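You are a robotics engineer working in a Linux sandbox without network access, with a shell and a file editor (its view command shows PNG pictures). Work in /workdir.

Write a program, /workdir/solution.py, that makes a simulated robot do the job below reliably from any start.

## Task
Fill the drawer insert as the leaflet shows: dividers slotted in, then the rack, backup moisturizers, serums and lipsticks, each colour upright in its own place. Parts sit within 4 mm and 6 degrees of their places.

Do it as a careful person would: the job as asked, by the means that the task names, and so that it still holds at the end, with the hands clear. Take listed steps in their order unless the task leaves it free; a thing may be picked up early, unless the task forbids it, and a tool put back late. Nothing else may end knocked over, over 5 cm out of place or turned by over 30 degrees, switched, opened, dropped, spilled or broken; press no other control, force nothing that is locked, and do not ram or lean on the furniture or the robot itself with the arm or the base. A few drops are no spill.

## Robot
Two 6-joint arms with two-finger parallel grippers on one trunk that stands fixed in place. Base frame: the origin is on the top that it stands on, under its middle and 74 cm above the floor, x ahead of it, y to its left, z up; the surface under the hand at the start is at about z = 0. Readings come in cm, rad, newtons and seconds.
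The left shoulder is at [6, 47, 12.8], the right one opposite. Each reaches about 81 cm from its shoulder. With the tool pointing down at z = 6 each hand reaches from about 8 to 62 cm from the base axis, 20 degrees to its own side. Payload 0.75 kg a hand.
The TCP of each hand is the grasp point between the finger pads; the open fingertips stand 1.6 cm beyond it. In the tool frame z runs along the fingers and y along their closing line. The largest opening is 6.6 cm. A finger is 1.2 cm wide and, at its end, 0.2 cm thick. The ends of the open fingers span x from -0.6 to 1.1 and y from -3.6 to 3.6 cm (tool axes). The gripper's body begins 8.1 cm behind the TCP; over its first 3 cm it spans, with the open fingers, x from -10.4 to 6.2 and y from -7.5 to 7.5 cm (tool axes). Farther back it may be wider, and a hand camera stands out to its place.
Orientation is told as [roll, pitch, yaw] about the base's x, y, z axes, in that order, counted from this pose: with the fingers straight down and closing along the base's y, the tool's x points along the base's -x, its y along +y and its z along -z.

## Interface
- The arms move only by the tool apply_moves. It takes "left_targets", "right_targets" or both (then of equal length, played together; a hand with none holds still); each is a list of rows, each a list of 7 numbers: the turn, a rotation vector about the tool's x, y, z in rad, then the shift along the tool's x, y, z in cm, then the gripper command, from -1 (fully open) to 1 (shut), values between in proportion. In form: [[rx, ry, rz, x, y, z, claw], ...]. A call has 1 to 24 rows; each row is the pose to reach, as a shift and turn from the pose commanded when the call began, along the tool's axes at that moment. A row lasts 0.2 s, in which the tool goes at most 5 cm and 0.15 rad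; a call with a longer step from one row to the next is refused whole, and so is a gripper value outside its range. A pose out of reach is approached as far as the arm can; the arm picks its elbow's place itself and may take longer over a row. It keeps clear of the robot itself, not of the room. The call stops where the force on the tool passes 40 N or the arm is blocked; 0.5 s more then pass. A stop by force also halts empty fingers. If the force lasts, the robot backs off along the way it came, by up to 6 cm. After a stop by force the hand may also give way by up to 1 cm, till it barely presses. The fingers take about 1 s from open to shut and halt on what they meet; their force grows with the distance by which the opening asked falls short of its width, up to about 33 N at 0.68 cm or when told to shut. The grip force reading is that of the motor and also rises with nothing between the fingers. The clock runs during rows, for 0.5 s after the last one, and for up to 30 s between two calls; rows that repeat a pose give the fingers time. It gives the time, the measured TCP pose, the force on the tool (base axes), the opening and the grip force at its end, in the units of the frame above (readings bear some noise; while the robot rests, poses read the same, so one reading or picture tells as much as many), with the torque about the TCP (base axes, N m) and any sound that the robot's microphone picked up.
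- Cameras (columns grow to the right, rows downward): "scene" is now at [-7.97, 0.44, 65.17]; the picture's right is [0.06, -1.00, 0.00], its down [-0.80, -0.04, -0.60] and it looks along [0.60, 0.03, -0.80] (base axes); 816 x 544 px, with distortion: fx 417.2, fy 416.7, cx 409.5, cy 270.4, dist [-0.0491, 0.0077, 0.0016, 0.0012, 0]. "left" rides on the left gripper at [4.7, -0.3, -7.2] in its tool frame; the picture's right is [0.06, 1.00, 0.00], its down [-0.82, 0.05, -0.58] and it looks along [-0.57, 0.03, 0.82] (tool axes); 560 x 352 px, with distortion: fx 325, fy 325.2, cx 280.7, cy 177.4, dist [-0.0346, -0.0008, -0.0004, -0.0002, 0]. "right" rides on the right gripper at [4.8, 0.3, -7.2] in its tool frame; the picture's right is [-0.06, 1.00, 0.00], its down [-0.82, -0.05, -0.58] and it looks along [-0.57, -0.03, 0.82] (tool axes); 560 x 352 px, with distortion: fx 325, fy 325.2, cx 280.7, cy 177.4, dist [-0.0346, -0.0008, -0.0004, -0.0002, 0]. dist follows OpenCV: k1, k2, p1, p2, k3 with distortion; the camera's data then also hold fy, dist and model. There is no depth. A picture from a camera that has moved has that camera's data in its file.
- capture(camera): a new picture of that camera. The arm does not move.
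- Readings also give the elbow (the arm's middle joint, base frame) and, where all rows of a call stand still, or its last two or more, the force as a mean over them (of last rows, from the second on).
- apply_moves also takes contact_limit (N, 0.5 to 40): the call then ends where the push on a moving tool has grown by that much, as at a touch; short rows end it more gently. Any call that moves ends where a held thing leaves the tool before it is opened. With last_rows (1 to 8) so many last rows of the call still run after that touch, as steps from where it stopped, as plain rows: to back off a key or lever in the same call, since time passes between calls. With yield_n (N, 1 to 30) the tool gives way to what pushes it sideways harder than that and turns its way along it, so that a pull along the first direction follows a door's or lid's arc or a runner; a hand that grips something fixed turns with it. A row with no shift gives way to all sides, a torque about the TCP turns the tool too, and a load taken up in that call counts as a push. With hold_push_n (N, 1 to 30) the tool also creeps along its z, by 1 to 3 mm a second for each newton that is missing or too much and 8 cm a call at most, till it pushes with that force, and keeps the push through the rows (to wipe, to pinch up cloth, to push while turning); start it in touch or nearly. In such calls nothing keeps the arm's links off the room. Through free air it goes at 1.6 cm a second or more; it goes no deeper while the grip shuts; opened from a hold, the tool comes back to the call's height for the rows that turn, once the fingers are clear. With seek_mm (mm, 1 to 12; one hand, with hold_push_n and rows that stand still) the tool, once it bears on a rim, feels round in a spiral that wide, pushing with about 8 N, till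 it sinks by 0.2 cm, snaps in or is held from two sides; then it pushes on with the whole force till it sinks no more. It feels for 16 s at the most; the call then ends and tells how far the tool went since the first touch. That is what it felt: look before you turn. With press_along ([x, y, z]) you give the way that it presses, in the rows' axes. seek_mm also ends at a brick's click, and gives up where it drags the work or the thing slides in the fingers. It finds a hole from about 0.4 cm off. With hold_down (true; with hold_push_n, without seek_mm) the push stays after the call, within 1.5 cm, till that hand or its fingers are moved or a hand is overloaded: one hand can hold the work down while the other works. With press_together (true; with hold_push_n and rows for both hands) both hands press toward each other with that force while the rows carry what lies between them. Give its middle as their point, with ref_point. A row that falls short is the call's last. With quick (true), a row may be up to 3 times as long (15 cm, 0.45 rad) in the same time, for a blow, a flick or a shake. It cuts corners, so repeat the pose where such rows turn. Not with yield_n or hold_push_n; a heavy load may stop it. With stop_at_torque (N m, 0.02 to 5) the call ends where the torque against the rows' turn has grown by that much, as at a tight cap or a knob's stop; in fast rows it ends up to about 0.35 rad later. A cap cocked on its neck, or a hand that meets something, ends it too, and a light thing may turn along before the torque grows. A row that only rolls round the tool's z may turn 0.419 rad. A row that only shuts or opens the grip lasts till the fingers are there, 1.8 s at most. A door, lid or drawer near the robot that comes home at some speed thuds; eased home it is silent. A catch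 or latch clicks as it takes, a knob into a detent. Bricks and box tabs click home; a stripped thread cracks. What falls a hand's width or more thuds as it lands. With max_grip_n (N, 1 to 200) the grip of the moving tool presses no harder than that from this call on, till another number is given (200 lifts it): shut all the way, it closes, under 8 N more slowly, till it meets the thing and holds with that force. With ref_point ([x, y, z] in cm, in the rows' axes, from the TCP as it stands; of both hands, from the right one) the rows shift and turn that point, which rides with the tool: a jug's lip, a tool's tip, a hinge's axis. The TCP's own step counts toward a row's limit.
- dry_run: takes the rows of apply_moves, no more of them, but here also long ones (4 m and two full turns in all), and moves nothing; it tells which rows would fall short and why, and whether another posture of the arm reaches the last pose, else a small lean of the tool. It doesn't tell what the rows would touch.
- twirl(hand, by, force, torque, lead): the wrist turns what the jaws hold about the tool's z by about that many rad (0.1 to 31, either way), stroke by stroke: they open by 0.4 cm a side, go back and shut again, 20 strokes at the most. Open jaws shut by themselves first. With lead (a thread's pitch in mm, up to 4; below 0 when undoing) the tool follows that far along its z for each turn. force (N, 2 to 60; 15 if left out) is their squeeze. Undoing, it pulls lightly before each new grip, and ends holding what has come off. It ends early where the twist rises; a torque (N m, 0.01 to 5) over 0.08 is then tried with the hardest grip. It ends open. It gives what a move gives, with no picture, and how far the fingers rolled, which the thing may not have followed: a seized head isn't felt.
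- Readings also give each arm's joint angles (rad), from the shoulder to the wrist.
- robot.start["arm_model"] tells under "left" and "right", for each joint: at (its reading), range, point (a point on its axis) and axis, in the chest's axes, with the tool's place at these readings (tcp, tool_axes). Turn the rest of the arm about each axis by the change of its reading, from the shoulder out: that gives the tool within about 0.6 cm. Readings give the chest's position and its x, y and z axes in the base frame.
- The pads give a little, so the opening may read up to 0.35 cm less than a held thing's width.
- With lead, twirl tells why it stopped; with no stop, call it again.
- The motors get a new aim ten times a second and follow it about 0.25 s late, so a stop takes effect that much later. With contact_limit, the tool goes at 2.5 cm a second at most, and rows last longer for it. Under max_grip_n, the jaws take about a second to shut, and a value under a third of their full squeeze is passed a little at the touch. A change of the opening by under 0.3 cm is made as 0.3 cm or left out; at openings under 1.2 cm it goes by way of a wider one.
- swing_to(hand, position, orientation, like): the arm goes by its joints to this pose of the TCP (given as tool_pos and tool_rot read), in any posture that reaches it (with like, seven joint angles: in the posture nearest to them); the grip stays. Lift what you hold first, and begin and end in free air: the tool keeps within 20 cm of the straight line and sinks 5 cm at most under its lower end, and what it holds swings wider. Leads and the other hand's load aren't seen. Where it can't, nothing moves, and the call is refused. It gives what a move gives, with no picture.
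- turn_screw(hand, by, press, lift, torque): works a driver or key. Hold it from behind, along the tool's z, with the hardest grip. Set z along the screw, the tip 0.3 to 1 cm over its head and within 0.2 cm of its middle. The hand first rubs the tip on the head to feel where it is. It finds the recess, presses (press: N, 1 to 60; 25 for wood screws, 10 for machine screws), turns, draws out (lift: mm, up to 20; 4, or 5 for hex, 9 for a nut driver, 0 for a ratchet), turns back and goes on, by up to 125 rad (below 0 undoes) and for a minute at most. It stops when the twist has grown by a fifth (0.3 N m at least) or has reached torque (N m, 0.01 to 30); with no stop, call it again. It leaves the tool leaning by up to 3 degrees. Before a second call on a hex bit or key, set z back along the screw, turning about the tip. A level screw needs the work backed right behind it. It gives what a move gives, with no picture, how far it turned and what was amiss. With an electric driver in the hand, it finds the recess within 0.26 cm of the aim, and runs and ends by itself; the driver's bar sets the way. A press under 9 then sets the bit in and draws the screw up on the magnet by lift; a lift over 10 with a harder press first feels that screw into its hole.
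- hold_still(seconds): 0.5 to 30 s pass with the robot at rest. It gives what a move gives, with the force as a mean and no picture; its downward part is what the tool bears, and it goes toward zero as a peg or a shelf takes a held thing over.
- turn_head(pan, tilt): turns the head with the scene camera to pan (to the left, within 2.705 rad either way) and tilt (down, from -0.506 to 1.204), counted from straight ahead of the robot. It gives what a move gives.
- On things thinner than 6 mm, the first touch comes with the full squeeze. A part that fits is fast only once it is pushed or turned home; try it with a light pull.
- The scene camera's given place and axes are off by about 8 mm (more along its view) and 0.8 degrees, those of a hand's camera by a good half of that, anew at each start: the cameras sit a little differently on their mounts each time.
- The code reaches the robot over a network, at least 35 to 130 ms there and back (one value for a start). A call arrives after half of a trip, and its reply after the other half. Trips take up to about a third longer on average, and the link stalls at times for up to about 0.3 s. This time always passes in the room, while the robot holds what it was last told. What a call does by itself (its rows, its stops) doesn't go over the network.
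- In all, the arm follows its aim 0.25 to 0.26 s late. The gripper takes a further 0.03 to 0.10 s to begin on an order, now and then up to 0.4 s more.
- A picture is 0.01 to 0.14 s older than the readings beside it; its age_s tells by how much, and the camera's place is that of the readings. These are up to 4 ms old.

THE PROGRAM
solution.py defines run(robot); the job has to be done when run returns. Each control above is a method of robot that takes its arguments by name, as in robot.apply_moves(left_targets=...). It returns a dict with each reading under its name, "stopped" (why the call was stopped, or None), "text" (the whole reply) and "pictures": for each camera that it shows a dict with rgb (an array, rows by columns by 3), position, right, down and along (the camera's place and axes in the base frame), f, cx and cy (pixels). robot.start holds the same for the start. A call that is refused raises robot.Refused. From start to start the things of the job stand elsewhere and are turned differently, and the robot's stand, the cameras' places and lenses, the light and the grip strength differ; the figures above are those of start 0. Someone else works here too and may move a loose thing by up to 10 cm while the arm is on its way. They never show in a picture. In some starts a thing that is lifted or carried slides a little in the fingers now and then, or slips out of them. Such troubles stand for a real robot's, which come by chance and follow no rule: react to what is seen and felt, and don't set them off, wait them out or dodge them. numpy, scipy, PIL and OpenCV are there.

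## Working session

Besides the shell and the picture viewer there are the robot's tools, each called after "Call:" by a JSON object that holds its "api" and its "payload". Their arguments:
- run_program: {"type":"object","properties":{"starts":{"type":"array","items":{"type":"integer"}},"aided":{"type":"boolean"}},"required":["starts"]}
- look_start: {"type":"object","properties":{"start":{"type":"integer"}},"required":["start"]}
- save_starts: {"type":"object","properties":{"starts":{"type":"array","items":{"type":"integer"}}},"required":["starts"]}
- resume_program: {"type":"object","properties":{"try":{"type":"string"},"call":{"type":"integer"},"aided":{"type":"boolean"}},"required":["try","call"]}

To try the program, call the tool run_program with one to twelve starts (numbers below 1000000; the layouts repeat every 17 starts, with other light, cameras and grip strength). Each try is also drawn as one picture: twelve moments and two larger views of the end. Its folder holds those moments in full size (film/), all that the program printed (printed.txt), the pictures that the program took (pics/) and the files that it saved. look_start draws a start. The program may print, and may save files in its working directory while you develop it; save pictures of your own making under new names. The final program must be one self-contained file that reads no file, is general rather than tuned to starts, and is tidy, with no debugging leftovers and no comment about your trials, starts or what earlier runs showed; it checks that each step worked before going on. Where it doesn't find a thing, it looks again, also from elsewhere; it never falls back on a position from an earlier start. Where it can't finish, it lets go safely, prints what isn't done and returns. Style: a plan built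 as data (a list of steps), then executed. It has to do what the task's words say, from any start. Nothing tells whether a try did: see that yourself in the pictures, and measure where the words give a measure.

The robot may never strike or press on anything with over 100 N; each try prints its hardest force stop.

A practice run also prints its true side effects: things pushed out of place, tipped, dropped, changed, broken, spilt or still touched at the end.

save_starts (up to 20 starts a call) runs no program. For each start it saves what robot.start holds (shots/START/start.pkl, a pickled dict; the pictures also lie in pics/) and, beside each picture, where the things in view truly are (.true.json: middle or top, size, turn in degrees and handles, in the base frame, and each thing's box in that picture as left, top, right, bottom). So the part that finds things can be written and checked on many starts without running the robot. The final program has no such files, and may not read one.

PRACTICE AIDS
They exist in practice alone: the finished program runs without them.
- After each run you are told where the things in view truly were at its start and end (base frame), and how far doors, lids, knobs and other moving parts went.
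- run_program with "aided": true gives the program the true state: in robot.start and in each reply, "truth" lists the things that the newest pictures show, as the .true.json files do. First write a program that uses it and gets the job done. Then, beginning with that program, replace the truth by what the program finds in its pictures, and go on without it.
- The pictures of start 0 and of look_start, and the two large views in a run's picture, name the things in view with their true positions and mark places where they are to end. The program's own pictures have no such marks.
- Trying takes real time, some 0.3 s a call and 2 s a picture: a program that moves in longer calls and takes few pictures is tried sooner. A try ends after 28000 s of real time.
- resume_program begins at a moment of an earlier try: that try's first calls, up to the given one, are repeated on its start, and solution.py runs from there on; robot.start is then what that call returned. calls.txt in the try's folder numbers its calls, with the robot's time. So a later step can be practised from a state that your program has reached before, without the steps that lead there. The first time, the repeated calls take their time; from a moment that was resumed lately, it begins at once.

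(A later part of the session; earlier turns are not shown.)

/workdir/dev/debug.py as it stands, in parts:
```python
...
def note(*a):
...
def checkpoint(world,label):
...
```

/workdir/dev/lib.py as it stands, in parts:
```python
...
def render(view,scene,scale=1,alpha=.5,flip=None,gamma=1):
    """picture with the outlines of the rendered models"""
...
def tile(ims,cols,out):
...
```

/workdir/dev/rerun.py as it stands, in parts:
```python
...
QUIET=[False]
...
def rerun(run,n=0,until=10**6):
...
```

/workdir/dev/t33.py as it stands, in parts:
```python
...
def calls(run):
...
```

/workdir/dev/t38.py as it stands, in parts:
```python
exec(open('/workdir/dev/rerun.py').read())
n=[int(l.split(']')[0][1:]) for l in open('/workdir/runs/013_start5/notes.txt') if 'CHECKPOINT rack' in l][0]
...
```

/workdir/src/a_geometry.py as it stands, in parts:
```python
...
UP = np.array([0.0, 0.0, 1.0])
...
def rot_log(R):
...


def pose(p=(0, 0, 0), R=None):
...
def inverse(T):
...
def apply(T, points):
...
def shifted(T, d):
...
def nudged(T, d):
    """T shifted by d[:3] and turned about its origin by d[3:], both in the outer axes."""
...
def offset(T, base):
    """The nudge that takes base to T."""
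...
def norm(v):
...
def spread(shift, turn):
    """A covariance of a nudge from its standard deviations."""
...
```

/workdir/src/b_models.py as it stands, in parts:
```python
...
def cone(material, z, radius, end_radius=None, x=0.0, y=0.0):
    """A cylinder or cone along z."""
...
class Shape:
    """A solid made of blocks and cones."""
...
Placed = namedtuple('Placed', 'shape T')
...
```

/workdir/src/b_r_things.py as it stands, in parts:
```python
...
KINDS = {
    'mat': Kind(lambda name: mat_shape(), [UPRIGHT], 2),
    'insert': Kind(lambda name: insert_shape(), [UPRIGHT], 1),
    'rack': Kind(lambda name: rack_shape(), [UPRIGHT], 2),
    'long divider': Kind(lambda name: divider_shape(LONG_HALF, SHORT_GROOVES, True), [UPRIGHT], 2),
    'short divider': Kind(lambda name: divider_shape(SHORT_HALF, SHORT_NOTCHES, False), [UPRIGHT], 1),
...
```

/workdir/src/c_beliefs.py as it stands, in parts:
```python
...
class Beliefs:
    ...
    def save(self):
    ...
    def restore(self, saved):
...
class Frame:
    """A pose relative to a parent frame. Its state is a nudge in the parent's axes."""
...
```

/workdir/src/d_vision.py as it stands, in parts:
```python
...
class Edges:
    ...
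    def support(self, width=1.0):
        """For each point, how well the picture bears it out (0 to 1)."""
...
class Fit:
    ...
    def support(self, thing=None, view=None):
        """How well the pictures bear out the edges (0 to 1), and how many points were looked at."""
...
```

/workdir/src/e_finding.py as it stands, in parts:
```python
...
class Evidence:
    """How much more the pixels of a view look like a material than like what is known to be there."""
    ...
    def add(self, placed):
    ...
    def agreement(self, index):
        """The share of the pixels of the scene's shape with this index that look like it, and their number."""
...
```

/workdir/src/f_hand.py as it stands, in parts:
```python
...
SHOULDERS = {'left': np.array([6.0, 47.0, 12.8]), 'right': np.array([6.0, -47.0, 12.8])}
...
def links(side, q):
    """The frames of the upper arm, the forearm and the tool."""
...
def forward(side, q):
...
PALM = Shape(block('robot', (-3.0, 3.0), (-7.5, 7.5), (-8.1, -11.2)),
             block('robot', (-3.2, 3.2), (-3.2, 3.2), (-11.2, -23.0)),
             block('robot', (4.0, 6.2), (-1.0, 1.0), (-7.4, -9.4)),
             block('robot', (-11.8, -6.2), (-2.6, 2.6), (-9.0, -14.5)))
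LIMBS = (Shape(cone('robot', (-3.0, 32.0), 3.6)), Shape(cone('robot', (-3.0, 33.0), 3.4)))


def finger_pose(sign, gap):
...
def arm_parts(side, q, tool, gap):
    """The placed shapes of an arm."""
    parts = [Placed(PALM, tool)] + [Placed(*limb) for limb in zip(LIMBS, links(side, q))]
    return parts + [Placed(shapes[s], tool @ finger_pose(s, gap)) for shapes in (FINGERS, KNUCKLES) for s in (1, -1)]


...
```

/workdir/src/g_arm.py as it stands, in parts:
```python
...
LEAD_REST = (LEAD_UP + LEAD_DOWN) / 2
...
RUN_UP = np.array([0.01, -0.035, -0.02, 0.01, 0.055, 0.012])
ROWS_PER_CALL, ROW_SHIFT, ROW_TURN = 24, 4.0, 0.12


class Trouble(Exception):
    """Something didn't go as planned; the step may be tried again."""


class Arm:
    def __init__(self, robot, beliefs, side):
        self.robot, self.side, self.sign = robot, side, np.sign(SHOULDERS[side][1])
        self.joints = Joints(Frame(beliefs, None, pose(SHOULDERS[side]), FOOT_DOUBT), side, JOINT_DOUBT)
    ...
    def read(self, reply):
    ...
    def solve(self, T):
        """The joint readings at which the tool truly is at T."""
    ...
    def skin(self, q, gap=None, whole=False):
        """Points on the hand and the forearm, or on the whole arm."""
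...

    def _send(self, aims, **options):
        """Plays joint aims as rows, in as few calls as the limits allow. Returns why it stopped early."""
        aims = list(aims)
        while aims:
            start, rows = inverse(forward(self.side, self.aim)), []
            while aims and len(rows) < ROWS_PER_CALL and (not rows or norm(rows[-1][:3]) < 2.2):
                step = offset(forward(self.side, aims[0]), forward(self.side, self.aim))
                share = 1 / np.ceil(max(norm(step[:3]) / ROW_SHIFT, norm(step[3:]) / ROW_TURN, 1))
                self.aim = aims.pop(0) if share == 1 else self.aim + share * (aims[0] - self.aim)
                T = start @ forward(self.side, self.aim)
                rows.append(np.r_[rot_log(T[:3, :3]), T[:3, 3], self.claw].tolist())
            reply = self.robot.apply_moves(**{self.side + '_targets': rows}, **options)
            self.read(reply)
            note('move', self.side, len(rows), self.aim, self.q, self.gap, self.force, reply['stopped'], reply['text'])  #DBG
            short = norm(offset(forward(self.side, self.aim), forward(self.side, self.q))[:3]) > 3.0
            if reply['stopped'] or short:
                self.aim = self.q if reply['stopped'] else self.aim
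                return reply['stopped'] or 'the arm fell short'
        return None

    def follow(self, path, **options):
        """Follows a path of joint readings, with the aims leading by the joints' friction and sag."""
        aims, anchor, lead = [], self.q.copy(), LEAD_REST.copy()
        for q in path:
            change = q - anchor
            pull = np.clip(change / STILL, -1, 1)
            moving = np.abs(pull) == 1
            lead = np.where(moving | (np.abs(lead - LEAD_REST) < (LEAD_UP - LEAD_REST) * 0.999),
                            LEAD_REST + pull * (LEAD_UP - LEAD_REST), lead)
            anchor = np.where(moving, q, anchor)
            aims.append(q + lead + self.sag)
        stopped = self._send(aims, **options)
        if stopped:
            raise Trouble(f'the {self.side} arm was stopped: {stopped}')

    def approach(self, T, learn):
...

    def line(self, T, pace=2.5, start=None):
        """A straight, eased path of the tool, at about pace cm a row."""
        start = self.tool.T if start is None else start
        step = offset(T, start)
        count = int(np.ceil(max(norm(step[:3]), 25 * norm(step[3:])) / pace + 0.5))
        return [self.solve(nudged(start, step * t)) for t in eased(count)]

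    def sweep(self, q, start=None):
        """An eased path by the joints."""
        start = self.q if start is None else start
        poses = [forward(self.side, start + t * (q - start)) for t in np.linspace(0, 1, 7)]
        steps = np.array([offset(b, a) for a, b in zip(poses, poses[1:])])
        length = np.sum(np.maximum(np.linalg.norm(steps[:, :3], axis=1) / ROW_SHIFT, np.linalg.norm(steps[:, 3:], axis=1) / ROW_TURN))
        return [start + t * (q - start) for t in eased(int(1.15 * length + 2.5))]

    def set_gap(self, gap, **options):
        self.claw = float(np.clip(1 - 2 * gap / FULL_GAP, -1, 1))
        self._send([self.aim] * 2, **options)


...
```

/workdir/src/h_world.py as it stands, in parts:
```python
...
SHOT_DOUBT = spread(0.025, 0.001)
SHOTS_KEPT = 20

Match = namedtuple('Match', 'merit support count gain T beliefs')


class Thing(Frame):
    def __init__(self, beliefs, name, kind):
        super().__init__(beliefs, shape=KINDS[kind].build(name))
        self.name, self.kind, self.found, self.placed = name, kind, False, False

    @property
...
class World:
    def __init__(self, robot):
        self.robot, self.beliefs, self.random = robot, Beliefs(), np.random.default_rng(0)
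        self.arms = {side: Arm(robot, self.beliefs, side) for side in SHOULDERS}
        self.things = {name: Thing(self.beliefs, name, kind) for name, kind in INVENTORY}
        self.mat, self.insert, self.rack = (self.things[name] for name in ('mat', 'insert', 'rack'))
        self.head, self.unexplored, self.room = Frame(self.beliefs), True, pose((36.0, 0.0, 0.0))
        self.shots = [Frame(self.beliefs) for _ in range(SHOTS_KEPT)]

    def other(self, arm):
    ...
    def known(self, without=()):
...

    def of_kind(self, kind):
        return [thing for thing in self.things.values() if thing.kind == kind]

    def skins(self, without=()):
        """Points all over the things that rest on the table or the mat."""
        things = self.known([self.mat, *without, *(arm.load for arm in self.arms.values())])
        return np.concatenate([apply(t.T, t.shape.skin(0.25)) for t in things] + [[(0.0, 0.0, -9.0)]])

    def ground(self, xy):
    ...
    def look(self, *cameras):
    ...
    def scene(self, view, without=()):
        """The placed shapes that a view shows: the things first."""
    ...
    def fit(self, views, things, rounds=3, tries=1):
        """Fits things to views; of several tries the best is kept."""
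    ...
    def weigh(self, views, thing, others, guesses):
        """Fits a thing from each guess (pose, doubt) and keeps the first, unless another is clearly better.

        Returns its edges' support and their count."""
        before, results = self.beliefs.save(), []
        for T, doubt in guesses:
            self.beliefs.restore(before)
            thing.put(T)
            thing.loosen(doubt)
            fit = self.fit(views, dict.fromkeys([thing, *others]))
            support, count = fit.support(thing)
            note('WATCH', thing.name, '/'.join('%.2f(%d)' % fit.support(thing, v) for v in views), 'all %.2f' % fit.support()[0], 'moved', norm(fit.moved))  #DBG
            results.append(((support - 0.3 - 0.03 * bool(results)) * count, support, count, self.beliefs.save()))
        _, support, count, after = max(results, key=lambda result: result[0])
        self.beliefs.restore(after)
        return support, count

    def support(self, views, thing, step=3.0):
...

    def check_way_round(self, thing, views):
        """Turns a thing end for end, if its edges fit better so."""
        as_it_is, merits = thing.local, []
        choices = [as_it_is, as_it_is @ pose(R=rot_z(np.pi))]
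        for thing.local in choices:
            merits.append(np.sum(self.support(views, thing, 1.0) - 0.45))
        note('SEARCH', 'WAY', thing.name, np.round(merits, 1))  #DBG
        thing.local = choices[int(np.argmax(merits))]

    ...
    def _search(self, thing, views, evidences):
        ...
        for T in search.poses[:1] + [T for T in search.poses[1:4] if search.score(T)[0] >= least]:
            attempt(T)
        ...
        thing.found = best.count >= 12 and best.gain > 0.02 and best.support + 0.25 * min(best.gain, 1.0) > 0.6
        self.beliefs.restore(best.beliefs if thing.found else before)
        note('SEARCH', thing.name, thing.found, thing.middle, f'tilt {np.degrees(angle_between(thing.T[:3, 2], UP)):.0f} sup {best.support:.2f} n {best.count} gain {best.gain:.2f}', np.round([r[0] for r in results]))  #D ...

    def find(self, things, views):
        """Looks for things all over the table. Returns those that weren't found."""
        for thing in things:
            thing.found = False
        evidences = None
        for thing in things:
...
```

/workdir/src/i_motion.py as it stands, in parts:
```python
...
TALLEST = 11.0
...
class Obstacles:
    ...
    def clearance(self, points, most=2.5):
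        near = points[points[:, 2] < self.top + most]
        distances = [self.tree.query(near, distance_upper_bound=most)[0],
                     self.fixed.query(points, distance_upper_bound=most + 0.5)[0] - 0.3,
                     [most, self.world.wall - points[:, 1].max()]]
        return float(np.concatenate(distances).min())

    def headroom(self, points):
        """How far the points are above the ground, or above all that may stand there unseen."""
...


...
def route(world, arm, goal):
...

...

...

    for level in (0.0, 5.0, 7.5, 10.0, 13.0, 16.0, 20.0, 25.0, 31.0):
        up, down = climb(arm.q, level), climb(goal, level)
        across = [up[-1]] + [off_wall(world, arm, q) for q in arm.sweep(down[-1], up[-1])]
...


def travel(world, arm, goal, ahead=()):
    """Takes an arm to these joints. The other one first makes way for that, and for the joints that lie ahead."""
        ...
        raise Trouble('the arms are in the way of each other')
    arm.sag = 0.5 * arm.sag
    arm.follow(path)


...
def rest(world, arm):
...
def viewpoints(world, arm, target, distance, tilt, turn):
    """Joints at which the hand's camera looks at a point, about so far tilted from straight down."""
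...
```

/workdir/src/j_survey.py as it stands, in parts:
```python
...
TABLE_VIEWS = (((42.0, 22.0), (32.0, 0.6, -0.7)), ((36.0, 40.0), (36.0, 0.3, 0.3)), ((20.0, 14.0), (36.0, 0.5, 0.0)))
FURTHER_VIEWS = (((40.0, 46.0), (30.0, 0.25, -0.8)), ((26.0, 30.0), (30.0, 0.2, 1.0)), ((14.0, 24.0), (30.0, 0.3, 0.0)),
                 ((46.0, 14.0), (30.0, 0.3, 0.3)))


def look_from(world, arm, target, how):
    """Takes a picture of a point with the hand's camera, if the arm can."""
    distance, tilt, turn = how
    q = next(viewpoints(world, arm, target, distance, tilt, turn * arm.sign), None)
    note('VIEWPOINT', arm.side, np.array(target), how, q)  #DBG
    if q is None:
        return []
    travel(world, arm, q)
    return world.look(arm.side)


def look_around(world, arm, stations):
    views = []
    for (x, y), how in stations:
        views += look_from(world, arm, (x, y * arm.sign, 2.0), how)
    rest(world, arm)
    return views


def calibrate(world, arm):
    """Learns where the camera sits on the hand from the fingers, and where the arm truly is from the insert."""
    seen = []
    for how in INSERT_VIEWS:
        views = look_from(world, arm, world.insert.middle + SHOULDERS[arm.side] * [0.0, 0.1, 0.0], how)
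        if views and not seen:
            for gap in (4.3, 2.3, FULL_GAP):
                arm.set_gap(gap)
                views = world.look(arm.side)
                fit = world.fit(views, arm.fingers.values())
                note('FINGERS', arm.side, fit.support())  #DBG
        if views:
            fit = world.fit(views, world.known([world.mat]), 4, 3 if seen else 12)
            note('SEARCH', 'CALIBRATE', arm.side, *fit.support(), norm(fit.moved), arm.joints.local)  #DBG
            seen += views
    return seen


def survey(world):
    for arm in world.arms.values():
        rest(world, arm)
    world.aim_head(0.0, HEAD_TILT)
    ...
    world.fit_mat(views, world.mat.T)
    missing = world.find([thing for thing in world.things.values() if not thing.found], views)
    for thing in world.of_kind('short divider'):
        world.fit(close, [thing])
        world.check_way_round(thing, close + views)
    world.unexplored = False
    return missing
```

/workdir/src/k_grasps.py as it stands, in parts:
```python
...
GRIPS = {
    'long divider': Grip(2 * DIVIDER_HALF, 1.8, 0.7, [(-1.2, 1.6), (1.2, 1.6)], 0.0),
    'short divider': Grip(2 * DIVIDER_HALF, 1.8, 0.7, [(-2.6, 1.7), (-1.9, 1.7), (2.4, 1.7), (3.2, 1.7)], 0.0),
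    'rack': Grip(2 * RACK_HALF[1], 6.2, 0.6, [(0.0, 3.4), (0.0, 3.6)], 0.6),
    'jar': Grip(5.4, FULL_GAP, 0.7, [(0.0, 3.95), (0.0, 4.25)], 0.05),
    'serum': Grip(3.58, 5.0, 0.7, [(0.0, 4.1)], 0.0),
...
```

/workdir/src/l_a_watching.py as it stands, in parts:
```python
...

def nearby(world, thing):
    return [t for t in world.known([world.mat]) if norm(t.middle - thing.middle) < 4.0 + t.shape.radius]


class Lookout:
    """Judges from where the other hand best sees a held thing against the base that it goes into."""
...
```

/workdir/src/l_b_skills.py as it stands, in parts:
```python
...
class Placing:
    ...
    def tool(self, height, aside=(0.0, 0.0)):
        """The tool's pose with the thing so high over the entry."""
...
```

```bash
cd /workdir; export OMP_NUM_THREADS=1; cat > dev/t40.py <<'E'
exec(open('/workdir/dev/rerun.py').read())
import collections
QUIET[0]=True
S=collections.defaultdict(list);rng=np.random.default_rng(0)
for run in sys.argv[1:]:
  cks=sorted(int(f.split('_')[-1][:-4]) for f in glob.glob(f'/workdir/runs/{run}/ck_*.pkl'))
  for n in cks[:14:2]:
    W=rerun(run,n);p=W.robot
    idx=max(k for k in range(n+1) if p.t.calls[k][0]=='capture' and p.t.calls[k][1]['camera']=='scene')
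    if any(p.t.calls[k][0]=='apply_moves' for k in range(idx,n+1)): continue
    p.n=idx-1;v=W.look('scene')
    things=[t for t in W.known([W.mat])]
    for moved in (0,1,1):
        saved=W.beliefs.save()
        some=things if not moved else [t for t in things if not t.placed and t.kind in GRIPS and rng.random()<.5]
        if moved:
            for t in some:
                a=rng.uniform(0,6.3);t.local=shifted(t.local,rng.uniform(2,8)*np.array([np.cos(a),np.sin(a),0]))
        t0=time.time();E=Evidence(v[0],W.scene(v[0]));t1=time.time()
        for t in some:
            s=W.support(v,t);a,c=E.agreement(W.known().index(t))
            S[t.kind,moved,t.placed].append((s.mean() if len(s) else 0,len(s),a,c,t.name,run,n))
        t2=time.time()
        W.beliefs.restore(saved)
print(t1-t0,t2-t1)
pickle.dump(dict(S),open('/tmp/S.pkl','wb'))
for k in sorted(S):
    A=np.array([x[:4] for x in S[k]]);A=A[(A[:,1]>=8)&(A[:,3]>=12)]
    if len(A): print(k,len(A),'sup',np.percentile(A[:,0],[0,5,50,95,100]).round(2),'agr',np.percentile(A[:,2],[0,5,50,95,100]).round(2),'sum',np.percentile(A[:,0]+A[:,2],[0,5,50,95,100]).round(2))
E
time python3 dev/t40.py 013_start20 013_start5 013_start0 013_start19 013_start26
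```

```text
0.14010334014892578 0.029937028884887695
('insert', 0, False) 16 sup [0.61 0.61 0.7  0.75 0.76] agr [0.48 0.51 0.7  0.9  0.9 ] sum [1.1  1.14 1.4  1.65 1.65]
('jar', 0, False) 49 sup [0.   0.6  0.77 0.88 0.89] agr [0.   0.44 0.88 0.99 1.  ] sum [0.   1.06 1.67 1.82 1.88]
('jar', 0, True) 10 sup [0.44 0.47 0.63 0.75 0.77] agr [0.63 0.7  0.89 0.94 0.97] sum [1.35 1.37 1.46 1.61 1.65]
('jar', 1, False) 48 sup [0.01 0.03 0.12 0.24 0.4 ] agr [0.   0.   0.31 0.71 0.82] sum [0.01 0.03 0.42 0.83 1.22]
('lipstick', 0, False) 71 sup [0.39 0.68 0.8  0.88 0.9 ] agr [0.35 0.78 0.9  0.99 1.  ] sum [0.74 1.48 1.7  1.8  1.86]
('lipstick', 1, False) 65 sup [0.   0.   0.07 0.26 0.32] agr [0.   0.   0.   0.46 0.88] sum [0.   0.   0.08 0.66 1.07]
('long divider', 0, False) 10 sup [0.64 0.67 0.87 0.93 0.93] agr [0.43 0.47 0.88 0.98 0.98] sum [1.29 1.34 1.66 1.8  1.84]
('long divider', 0, True) 22 sup [0.53 0.53 0.61 0.66 0.67] agr [0.17 0.18 0.53 0.88 0.88] sum [0.7  0.75 1.15 1.49 1.5 ]
('long divider', 1, False) 9 sup [0.06 0.06 0.23 0.52 0.58] agr [0.   0.   0.04 0.65 0.66] sum [0.07 0.07 0.29 1.08 1.2 ]
('long holder', 0, False) 16 sup [0.54 0.58 0.81 0.84 0.84] agr [0.41 0.43 0.58 0.81 0.82] sum [1.04 1.05 1.32 1.64 1.66]
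('rack', 0, False) 12 sup [0.72 0.73 0.88 0.91 0.91] agr [0.47 0.54 0.62 0.8  0.8 ] sum [1.24 1.33 1.5  1.68 1.68]
('rack', 0, True) 4 sup [0.64 0.65 0.68 0.72 0.72] agr [0.84 0.84 0.85 0.86 0.86] sum [1.49 1.5  1.54 1.56 1.56]
('rack', 1, False) 12 sup [0.07 0.11 0.27 0.4  0.49] agr [0.07 0.13 0.36 0.56 0.58] sum [0.24 0.29 0.68 0.83 0.84]
('serum', 0, False) 60 sup [0.39 0.56 0.7  0.81 0.88] agr [0.28 0.66 0.8  0.87 0.89] sum [0.68 1.25 1.48 1.66 1.76]
('serum', 0, True) 2 sup [0.49 0.49 0.52 0.56 0.56] agr [0.76 0.76 0.77 0.79 0.79] sum [1.28 1.28 1.3  1.32 1.32]
('serum', 1, False) 53 sup [0.01 0.02 0.12 0.35 0.41] agr [0.   0.   0.05 0.32 0.47] sum [0.01 0.02 0.2  0.52 0.72]
('short divider', 0, False) 26 sup [0.5  0.62 0.69 0.85 0.88] agr [0.31 0.33 0.55 0.9  0.91] sum [0.97 0.98 1.29 1.73 1.79]
('short divider', 0, True) 20 sup [0.3  0.4  0.55 0.63 0.73] agr [0.28 0.38 0.79 1.   1.  ] sum [0.75 0.82 1.33 1.52 1.58]
('short divider', 1, False) 24 sup [0.02 0.03 0.2  0.5  0.58] agr [0.   0.   0.05 0.47 0.7 ] sum [0.02 0.03 0.28 0.96 1.13]
('short holder', 0, False) 15 sup [0.56 0.57 0.61 0.76 0.77] agr [0.64 0.7  0.79 0.94 1.  ] sum [1.2  1.28 1.4  1.64 1.69]
real	0m12.433s
user	0m11.831s
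sys	0m0.350s
```

```bash
cd /workdir; python3 - <<'E'
import pickle
S=pickle.load(open('/tmp/S.pkl','rb'))
for k,v in S.items():
    if k[1]==0:
        for x in v:
            if x[0]<.45 and x[1]>=8: print(k,[round(float(y),2) for y in x[:4]],x[4:])
E
grep -h -A12 -i "truly\|side effect" runs/013_start5/*.txt 2>/dev/null | head -5; ls runs/013_start5 | grep -v ck_; grep -n "pink jar\|green jar\|white jar\|blue jar" runs/013_start5/notes.txt | grep -v ATTEMPT | cut -c1-220 | head -20
```

```text
('jar', 0, False) [0.07, 18.0, 0.01, 90.0] ('blue jar', '013_start5', 403)
('jar', 0, False) [0.0, 18.0, 0.0, 19.0] ('blue jar', '013_start19', 338)
('short holder', 0, False) [0.31, 9.0, 0.2, 5.0] ('short holder', '013_start5', 295)
('serum', 0, False) [0.39, 21.0, 0.28, 81.0] ('yellow serum', '013_start5', 136)
('lipstick', 0, False) [0.39, 23.0, 0.35, 34.0] ('red lipstick', '013_start5', 295)
('short divider', 0, True) [0.41, 51.0, 1.0, 23.0] ('short divider 2', '013_start20', 276)
('short divider', 0, True) [0.42, 68.0, 1.0, 34.0] ('short divider 2', '013_start20', 416)
('short divider', 0, True) [0.41, 70.0, 0.79, 28.0] ('short divider 3', '013_start20', 416)
('short divider', 0, True) [0.3, 45.0, 0.52, 21.0] ('short divider 2', '013_start20', 547)
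('short divider', 0, True) [0.41, 38.0, 0.74, 27.0] ('short divider 3', '013_start20', 547)
('jar', 0, True) [0.44, 53.0, 0.91, 157.0] ('pink jar', '013_start20', 416)
calls.txt
film
film.png
notes.txt
pics
printed.txt
replies.pkl
solution.py
97:[45] SEARCH white jar True [28.279 48.538  3.552] tilt 1 sup 0.84 n 117 gain 2.11 [94. 51. 39. 35.]
102:[45] SEARCH blue jar True [40.272 37.703  3.371] tilt 0 sup 0.77 n 183 gain 2.01 [130.  48.  48.  42.]
107:[45] SEARCH pink jar True [20.262 43.955  3.494] tilt 1 sup 0.80 n 119 gain 2.24 [94. 46. 44. 42.]
112:[45] SEARCH green jar True [46.828 27.582  3.377] tilt 0 sup 0.73 n 177 gain 1.38 [113.  53.  51.  48.]
796:[369] CHECKPOINT green jar cpu 148.654
797:[369] MOVE green jar 6.152 6.152 ('left', array([0.043, 0.   , 5.256]), array([45.717, -5.089,  1.694]))
801:[372] WATCH green jar 0.81(69)/0.75(31) all 0.79 moved 0.884
802:[372] REPORT hover green jar belief-truth [-0.1   0.07  0.05] true [47.1, 27.4, 3.3] -63.0 0 insert [39.7, 5.5, 2.8] -90.0
810:[376] GRIPPED green jar 5.3 [-0.029 -0.064 -0.005  0.    -0.003 -0.002]
820:[383] WATCH green jar 0.59(114)/0.49(49)/0.27(15) all 0.64 moved 2.184
821:[383] WATCH green jar 0.59(114)/0.48(50)/0.22(14) all 0.64 moved 2.076
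822:[383] REPORT above green jar off seat [-0.05 -0.08  3.74] [ 1.   0.3 -0.3] sd [0.02 0.02 0.02] belief-truth [-0.03  0.03  0.09] true [46.0, -5.3, 7.8] -65.0 1 insert [39.7, 5.5, 2.8] -90.0
833:[389] WATCH green jar 0.61(114)/0.35(48)/0.25(15) all 0.64 moved 1.341
834:[389] WATCH green jar 0.59(114)/0.37(47)/0.24(14) all 0.64 moved 1.211
835:[389] REPORT above green jar off seat [ 0.02 -0.06  3.54] [ 0.  -0.3  0.1] sd [0.02 0.02 0.02] belief-truth [0.01 0.1  0.1 ] true [46.0, -5.3, 7.6] -65.0 0 insert [39.7, 5.5, 2.8] -90.0
842:[393] WATCH green jar 0.52(115)/0.43(40)/0.16(15) all 0.63 moved 1.167
843:[393] WATCH green jar 0.54(115)/0.42(40)/0.19(15) all 0.64 moved 1.136
844:[393] REPORT down green jar off seat [ 0.15 -0.04  2.09] [-0.4 -0.5  0.1] sd [0.02 0.02 0.01] belief-truth [0.03 0.03 0.05] true [46.1, -5.2, 6.2] -65.0 0 insert [39.7, 5.5, 2.8] -90.0
850:[397] WATCH green jar 0.48(116)/0.54(28)/0.12(8) all 0.62 moved 1.081
851:[397] WATCH green jar 0.48(115)/0.55(28)/0.13(8) all 0.62 moved 1.112
```

```bash
cd /workdir; export OMP_NUM_THREADS=1; cat > dev/t41.py <<'E'
exec(open('/workdir/dev/rerun.py').read())
QUIET[0]=True
ims=[]
for run,n in (('013_start5',403),('013_start19',338)):
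    W=rerun(run,n);p=W.robot
    idx=max(k for k in range(n+1) if p.t.calls[k][0]=='capture' and p.t.calls[k][1]['camera']=='scene')
    p.n=idx-1;v=W.look('scene')[0]
    print(W.things['blue jar'].middle,[t['centre'] for t in p.truth if 'moist' in t['name']],[t['centre'] for t in p.t.calls[0][2]['truth']['things'] if 'moist' in t['name']] if isinstance(p.t.calls[0][2]['truth'],dict) else [t['centre'] for t in p.t.calls[0][2]['truth'] if 'moist' in t['name']])
    ims.append(render(v,W.scene(v),1)[130:430,:600])
tile(ims,1,'/workdir/v/a.png')
E
rm -f v/a.png; python3 dev/t41.py
```

```text
[40.196 37.7    3.377] [[28.7, 48.5, 3.3], [40.5, 37.5, 3.3], [20.5, 43.8, 3.3], [46.0, -5.2, 4.2]] [[28.7, 48.5, 3.3], [40.5, 37.5, 3.3], [20.5, 43.8, 3.3], [47.1, 27.4, 3.3]]
[44.016 48.715  3.247] [[22.7, 48.4, 3.3], [44.4, 48.2, 3.3], [40.7, 37.5, 3.3]] [[22.7, 48.4, 3.3], [44.4, 48.2, 3.3], [40.7, 37.5, 3.3], [46.3, 27.3, 3.3]]
```

View /workdir/v/a.png

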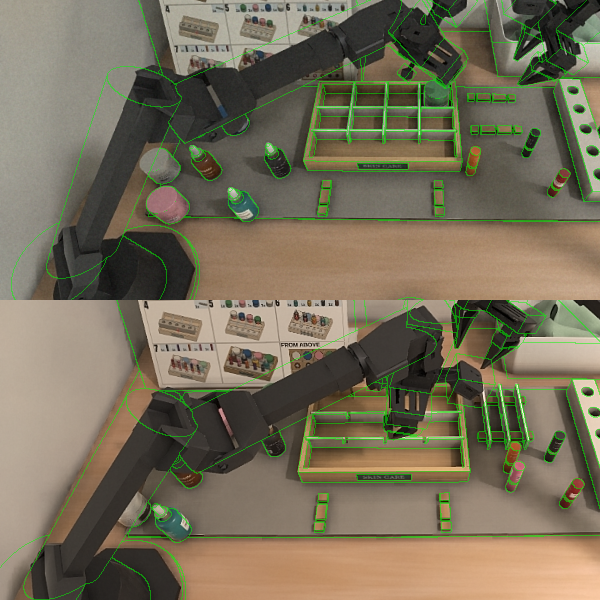

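```bash
cd /workdir; python3 - <<'E'
import re
def sub(f,a,b):
    s=open(f).read(); assert s.count(a)==1,(f,a,s.count(a)); open(f,'w').write(s.replace(a,b))
f='src/f_hand.py'
sub(f,"""LIMBS = (Shape(cone('robot', (-3.0, 32.0), 3.6)), Shape(cone('robot', (-3.0, 33.0), 3.4)))
""","""LIMBS = (Shape(cone('robot', (-3.0, 32.0), 3.6)), Shape(cone('robot', (-3.0, 33.0), 3.4)))
ELBOW = Shape(cone('robot', (-4.0, 12.0), 6.0))
""")
sub(f,"""    parts = [Placed(PALM, tool)] + [Placed(*limb) for limb in zip(LIMBS, links(side, q))]
""","""    upper, fore, _ = links(side, q)
    parts = [Placed(PALM, tool), Placed(LIMBS[0], upper), Placed(LIMBS[1], fore), Placed(ELBOW, fore)]
""")
f='src/g_arm.py'
sub(f,'''    """Something didn't go as planned; the step may be tried again."""
''','''    """Something didn't go as planned; the step may be tried again."""


class OutOfReach(Trouble):
    """The arm can't take up a pose."""
''')
s=open(f).read()
a=s.index('    def _send(');b=s.index('    def follow(')
s=s[:a]+'''    def _row(self, start, aim):
        T = inverse(forward(self.side, start)) @ forward(self.side, aim)
        return np.r_[rot_log(T[:3, :3]), T[:3, 3], self.claw].tolist()

    def _send(self, aims):
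        """Plays joint aims as rows, in as few calls as the limits allow."""
        aims = list(aims)
        while aims:
            start, rows = self.aim, []
            while aims and len(rows) < ROWS_PER_CALL and (not rows or norm(rows[-1][:3]) < 2.2):
                step = offset(forward(self.side, aims[0]), forward(self.side, self.aim))
                share = 1 / np.ceil(max(norm(step[:3]) / ROW_SHIFT, norm(step[3:]) / ROW_TURN, 1))
                self.aim = aims.pop(0) if share == 1 else self.aim + share * (aims[0] - self.aim)
                rows.append(self._row(start, self.aim))
            try:
                reply = self.robot.apply_moves(**{self.side + '_targets': rows})
            except self.robot.Refused as refusal:
                self.aim = start
                raise Trouble(f'a move of the {self.side} arm was refused: {refusal}')
            self.read(reply)
            note('move', self.side, len(rows), self.aim, self.q, self.gap, self.force, reply['stopped'], reply['text'])  #DBG
            if reply['stopped']:
                self.aim = self.q
                raise Trouble(f'the {self.side} arm was stopped: {reply["stopped"]}')
            if 'out of reach' in reply['text']:
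                self.aim = self.q + LEAD_REST
                raise OutOfReach(f'the {self.side} arm fell short')

    def can_follow(self, path):
        """Asks the robot whether the arm gets along a path without meeting the robot's own body."""
        some = np.linspace(0, len(path) - 1, min(len(path), ROWS_PER_CALL)).round().astype(int)
        try:
            reply = self.robot.dry_run(**{self.side + '_targets': [self._row(self.aim, path[k]) for k in some]})
        except self.robot.Refused:
            return True
        note('DRY', self.side, reply['text'][:300].replace('\\n', ' '))  #DBG
        return 'would fall short' not in reply['text']

'''+s[b:]
s=s.replace("def follow(self, path, **options):","def follow(self, path):")
s=s.replace('''        stopped = self._send(aims, **options)
        if stopped:
            raise Trouble(f'the {self.side} arm was stopped: {stopped}')
''','''        self._send(aims)
''')
s=s.replace('''    def line(self, T, pace=2.5, start=None):
        """A straight, eased path of the tool, at about pace cm a row."""
        start = self.tool.T if start is None else start
        step = offset(T, start)
''','''    def line(self, T, pace):
        """A straight, eased path of the tool, at about pace cm a row."""
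        start = self.tool.T
        step = offset(T, start)
''')
s=s.replace('''    def sweep(self, q, start=None):''','''    def wriggle(self, T, radius):
        """A slow path of the tool that winds around the straight one."""
        start, t = self.tool.T, np.arange(1, ROWS_PER_CALL + 1) / ROWS_PER_CALL
        turn, width = 2 * np.pi * WRIGGLES * t, radius * np.clip(np.minimum(8 * t, 7 - 8 * t), 0, 1)
        asides = np.c_[np.cos(turn), np.sin(turn), 0 * t] * width[:, None]
        return [self.solve(shifted(nudged(start, offset(T, start) * min(1.1 * share, 1)), aside)) for share, aside in zip(t, asides)]

    def sweep(self, q, start=None):''')
s=s.replace('''    def set_gap(self, gap, **options):''','''    def lift(self, rise):
        self.follow(self.line(shifted(self.tool.T, rise * UP), 1.0))

    def set_gap(self, gap):''').replace("self._send([self.aim] * 2, **options)","self._send([self.aim] * 2)")
s=s.replace("ROWS_PER_CALL, ROW_SHIFT, ROW_TURN = 24, 4.0, 0.12\n","ROWS_PER_CALL, ROW_SHIFT, ROW_TURN = 24, 4.0, 0.12\nWRIGGLES = 4.5\n")
open(f,'w').write(s)
E
python3 - <<'E'
import pickle
D=pickle.load(open('/workdir/runs/014_start5/probe.pkl','rb'))
seen=set()
for d in D:
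    k=d[3][:25]
    if k not in seen: seen.add(k);print(repr(d[3][:400]))
    if len(seen)>3: break
import json
print(json.dumps(json.load(open('/workdir/start0/pics/000_scene.json')))[:600])
E
ls start0 start0/pics shots | head -40
```

```text
"left hand would fall short: row 17, 18, 19, 20, 21, 22 (row 17: the arm would meet the robot's body; short by 0.4 cm and 0.0 rad; no clear posture reaches the last pose from here)"
'every row is in reach'
'right hand would fall short: row 8, 9, 10, 11, 12, 13, 14, 15, 16, 17, 18, 19, 20, 21, 22 (row 8: joint 6 at its end (1 is at the shoulder); short by 0.3 cm and 0.436 rad; another posture of the arm reaches the last pose)'
{"position": [-7.97, 0.44, 65.17], "right": [0.0552, -0.9985, 0.0], "down": [-0.798, -0.0441, -0.601], "along": [0.6001, 0.0332, -0.7993], "f": 417.2, "cx": 409.5, "cy": 270.4, "fy": 416.7, "dist": [-0.0491, 0.0077, 0.0016, 0.0012, 0], "model": "radial", "age_s": 0.027}
shots:
0
1
10
11
12
13
14
15
16
2
3
4
5
6
7
8
9

start0:
pics

start0/pics:
000_left.json
000_left.png
000_right.json
000_right.png
000_scene.json
000_scene.png
```

```bash
cd /workdir; python3 - <<'E'
def sub(f,a,b):
    s=open(f).read(); assert s.count(a)==1,(f,a,s.count(a)); open(f,'w').write(s.replace(a,b))
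f='src/h_world.py'
sub(f,"""        self.name, self.kind, self.found, self.placed = name, kind, False, False
""","""        self.name, self.kind, self.found, self.placed = name, kind, False, None
        self.doubted, self.least_support = False, LEAST_SUPPORT
""")
sub(f,"""SHOTS_KEPT = 20
""","""SHOTS_KEPT = 20
# The support of a thing's edges below which it is taken not to be there, and above which it surely is.
LEAST_SUPPORT, GOOD_SUPPORT = 0.33, 0.5
""")
sub(f,"""        self.shots = [Frame(self.beliefs) for _ in range(SHOTS_KEPT)]
""","""        self.shots, self.barred = [Frame(self.beliefs) for _ in range(SHOTS_KEPT)], []
""")
sub(f,"""    def of_kind(self, kind):""","""    def resting(self, without=()):
        return self.known([self.mat, *without, *(arm.load for arm in self.arms.values())])

    def of_kind(self, kind):""")
sub(f,"""        things = self.known([self.mat, *without, *(arm.load for arm in self.arms.values())])
        return np.concatenate([apply(t.T, t.shape.skin(0.25)) for t in things] + [[(0.0, 0.0, -9.0)]])
""","""        return np.concatenate([apply(t.T, t.shape.skin(0.25)) for t in self.resting(without)] + [[(0.0, 0.0, -9.0)]])
""")
sub(f,"""        Returns its edges' support and their count.\"\"\"""","""        Returns the support of its edges.\"\"\"""")
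sub(f,"""            results.append(((support - 0.3 - 0.03 * bool(results)) * count, support, count, self.beliefs.save()))
        _, support, count, after = max(results, key=lambda result: result[0])
        self.beliefs.restore(after)
        return support, count
""","""            results.append(((support - 0.3 - 0.03 * bool(results)) * count, support, self.beliefs.save()))
        _, support, after = max(results, key=lambda result: result[0])
        self.beliefs.restore(after if support > 0.7 * LEAST_SUPPORT else before)
        return support
""")
sub(f,"""    def check_way_round(self, thing, views):""","""    def review(self, views):
        \"\"\"Raises Trouble if a loose thing is in plain sight but not where it is believed to be.\"\"\"
        for thing in self.resting():
            each = self.support(views, thing)
            if not thing.placed and len(each) >= 20 and each.mean() < thing.least_support:
                note('ASTRAY', thing.name, each.mean(), len(each))  #DBG
                thing.doubted, thing.least_support = True, 0.6 * each.mean()
        if any(thing.doubted for thing in self.things.values()):
            raise Trouble('not in sight where it was: ' + ', '.join(t.name for t in self.things.values() if t.doubted))

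    def check_way_round(self, thing, views):""")
sub(f,"""        self.beliefs.restore(best.beliefs if thing.found else before)
""","""        thing.doubted = thing.found and best.support < GOOD_SUPPORT
        self.beliefs.restore(best.beliefs if thing.found else before)
""")
sub(f,"""        for thing in things:
            thing.found = False
""","""        for thing in things:
            thing.found, thing.placed, thing.least_support = False, None, LEAST_SUPPORT
""")

f='src/i_motion.py'
sub(f,"""    for level in (0.0, 5.0, 7.5, 10.0, 13.0, 16.0, 20.0, 25.0, 31.0):
""","""    for level in (0.0, 5.0, 7.5) * (arm.load is not None) + (TALLEST, 13.5, 16.0, 20.0, 25.0, 31.0):
""")
sub(f,"""    arm.sag = 0.5 * arm.sag
""","""    if not arm.can_follow(path + list(ahead)):
        raise OutOfReach(f'the {arm.side} arm has no room to get there')
    arm.sag = 0.5 * arm.sag
""")
sub(f,"""    def headroom(self, points):""","""    def fixture_clearance(self, points, most):
        return float(min(most, self.fixed.query(points, distance_upper_bound=most)[0].min()))

    def headroom(self, points):""")
sub(f,"""        distances = [self.tree.query(near, distance_upper_bound=most)[0],
                     self.fixed.query(points, distance_upper_bound=most + 0.5)[0] - 0.3,
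                     [most, self.world.wall - points[:, 1].max()]]
        return float(np.concatenate(distances).min())
""","""        return min(self.tree.query(near, distance_upper_bound=most)[0].min(initial=most),
                   self.fixture_clearance(points, most + 0.3) - 0.3, self.world.wall - points[:, 1].max())
""")

f='src/j_survey.py'
s=open(f).read()
a=s.index('def look_from(');b=s.index('def calibrate(')
s=s[:a]+'''def look_from(world, arm, target, how):
    """Takes a picture of a point with the hand's camera, if the arm can."""
    distance, tilt, turn = how
    for q in islice(viewpoints(world, arm, target, distance, tilt, turn * arm.sign), 3):
        try:
            travel(world, arm, q)
        except OutOfReach:
            continue
        return world.look(arm.side)
    return []


def look_around(world, arm, stations):
    views = []
    for (x, y), how in stations:
        views += look_from(world, arm, (x, y * arm.sign, 2.0), how)
    rest(world, arm)
    return views


def free_arms(world):
    return [arm for arm in world.arms.values() if arm.load is None]


def look_closely(world, point):
    """Pictures of a point from several sides, by the nearest free hand that can take them."""
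    for arm in sorted(free_arms(world), key=lambda arm: norm(SHOULDERS[arm.side] - point)):
        views = [view for how in CLOSE_VIEWS for view in look_from(world, arm, point, how)]
        if views:
            return views
    return []


def look_over(world):
    """A picture from the head with both arms out of the way."""
    for arm in world.arms.values():
        rest(world, arm)
    return world.look('scene')


def confirm(world, thing, views):
    """Fits a thing to close views. Tells whether it is about where it was believed to be."""
    guesses = [(thing.T, spread(0.15, 0.01)), (thing.T, spread((0.6, 0.6, 0.2), min(0.1, 0.6 / thing.shape.radius)))]
    there = world.weigh(views, thing, nearby(world, thing), guesses) > GOOD_SUPPORT
    if there and KINDS[thing.kind].turns == 1 and not thing.placed:
        world.check_way_round(thing, views)
    return there


def search(world, thing):
    """Looks for a thing: where it was, then where the head seems to see it, and then all around."""
    views = look_closely(world, thing.middle) if thing.found else []
    if not (views and confirm(world, thing, views)):
        world.unexplored, thing.found = True, False
        for stations in ((), TABLE_VIEWS, FURTHER_VIEWS):
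            around = [view for arm in free_arms(world) for view in look_around(world, arm, stations)] + look_over(world)
            if not world.find([thing], views + around):
                close = look_closely(world, thing.middle)
                if confirm(world, thing, close + around[-1:]) or not world.find([thing], close + around):
                    break
        world.unexplored = not thing.found
    thing.doubted = False


'''+s[b:]
s=s.replace('''

def look_from(''','''CLOSE_VIEWS = ((24.0, 0.3, 0.6), (26.0, 0.6, -0.6))


def nearby(world, thing):
    return [t for t in world.known([world.mat]) if norm(t.middle - thing.middle) < 4.0 + t.shape.radius]


def look_from(''',1).replace("(30.0, 0.3, 0.3)))\n\nCLOSE","(30.0, 0.3, 0.3)))\nCLOSE")
s=s.replace('''    missing = world.find([thing for thing in world.things.values() if not thing.found], views)
    for thing in world.of_kind('short divider'):
        world.fit(close, [thing])
        world.check_way_round(thing, close + views)
    world.unexplored = False
    return missing
''','''    world.find([thing for thing in world.things.values() if not thing.found], views)
    for thing in world.known():
        if thing.kind == 'short divider':
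            world.fit(close, [thing])
            world.check_way_round(thing, close + views)
    checkpoint(world, 'survey')  #DBG
    for thing in world.things.values():
        if thing.doubted or not thing.found:
            search(world, thing)
    world.unexplored = False
''')
open(f,'w').write(s)
sub('src/l_a_watching.py','''def nearby(world, thing):
    return [t for t in world.known([world.mat]) if norm(t.middle - thing.middle) < 4.0 + t.shape.radius]


''','')
E
sed -n 1,25p src/j_survey.py
```

```text
# ----------------------------------------------------------------------------
# Getting to know the arms and the table
# ----------------------------------------------------------------------------

HEAD_TILT = 0.95
LANDMARKS = ('mat', 'insert', 'rack', 'long holder', 'long divider')

# Views for the left arm, mirrored for the right one: (distance, tilt, turn) and (x, y) of what is looked at.
INSERT_VIEWS = ((32.0, 0.6, 0.0), (32.0, 0.7, 0.7), (34.0, 0.85, -0.5))
TABLE_VIEWS = (((42.0, 22.0), (32.0, 0.6, -0.7)), ((36.0, 40.0), (36.0, 0.3, 0.3)), ((20.0, 14.0), (36.0, 0.5, 0.0)))
FURTHER_VIEWS = (((40.0, 46.0), (30.0, 0.25, -0.8)), ((26.0, 30.0), (30.0, 0.2, 1.0)), ((14.0, 24.0), (30.0, 0.3, 0.0)),
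                 ((46.0, 14.0), (30.0, 0.3, 0.3)))
CLOSE_VIEWS = ((24.0, 0.3, 0.6), (26.0, 0.6, -0.6))


def nearby(world, thing):
    return [t for t in world.known([world.mat]) if norm(t.middle - thing.middle) < 4.0 + t.shape.radius]


def look_from(world, arm, target, how):
    """Takes a picture of a point with the hand's camera, if the arm can."""
    distance, tilt, turn = how
    for q in islice(viewpoints(world, arm, target, distance, tilt, turn * arm.sign), 3):
        try:
            travel(world, arm, q)
```

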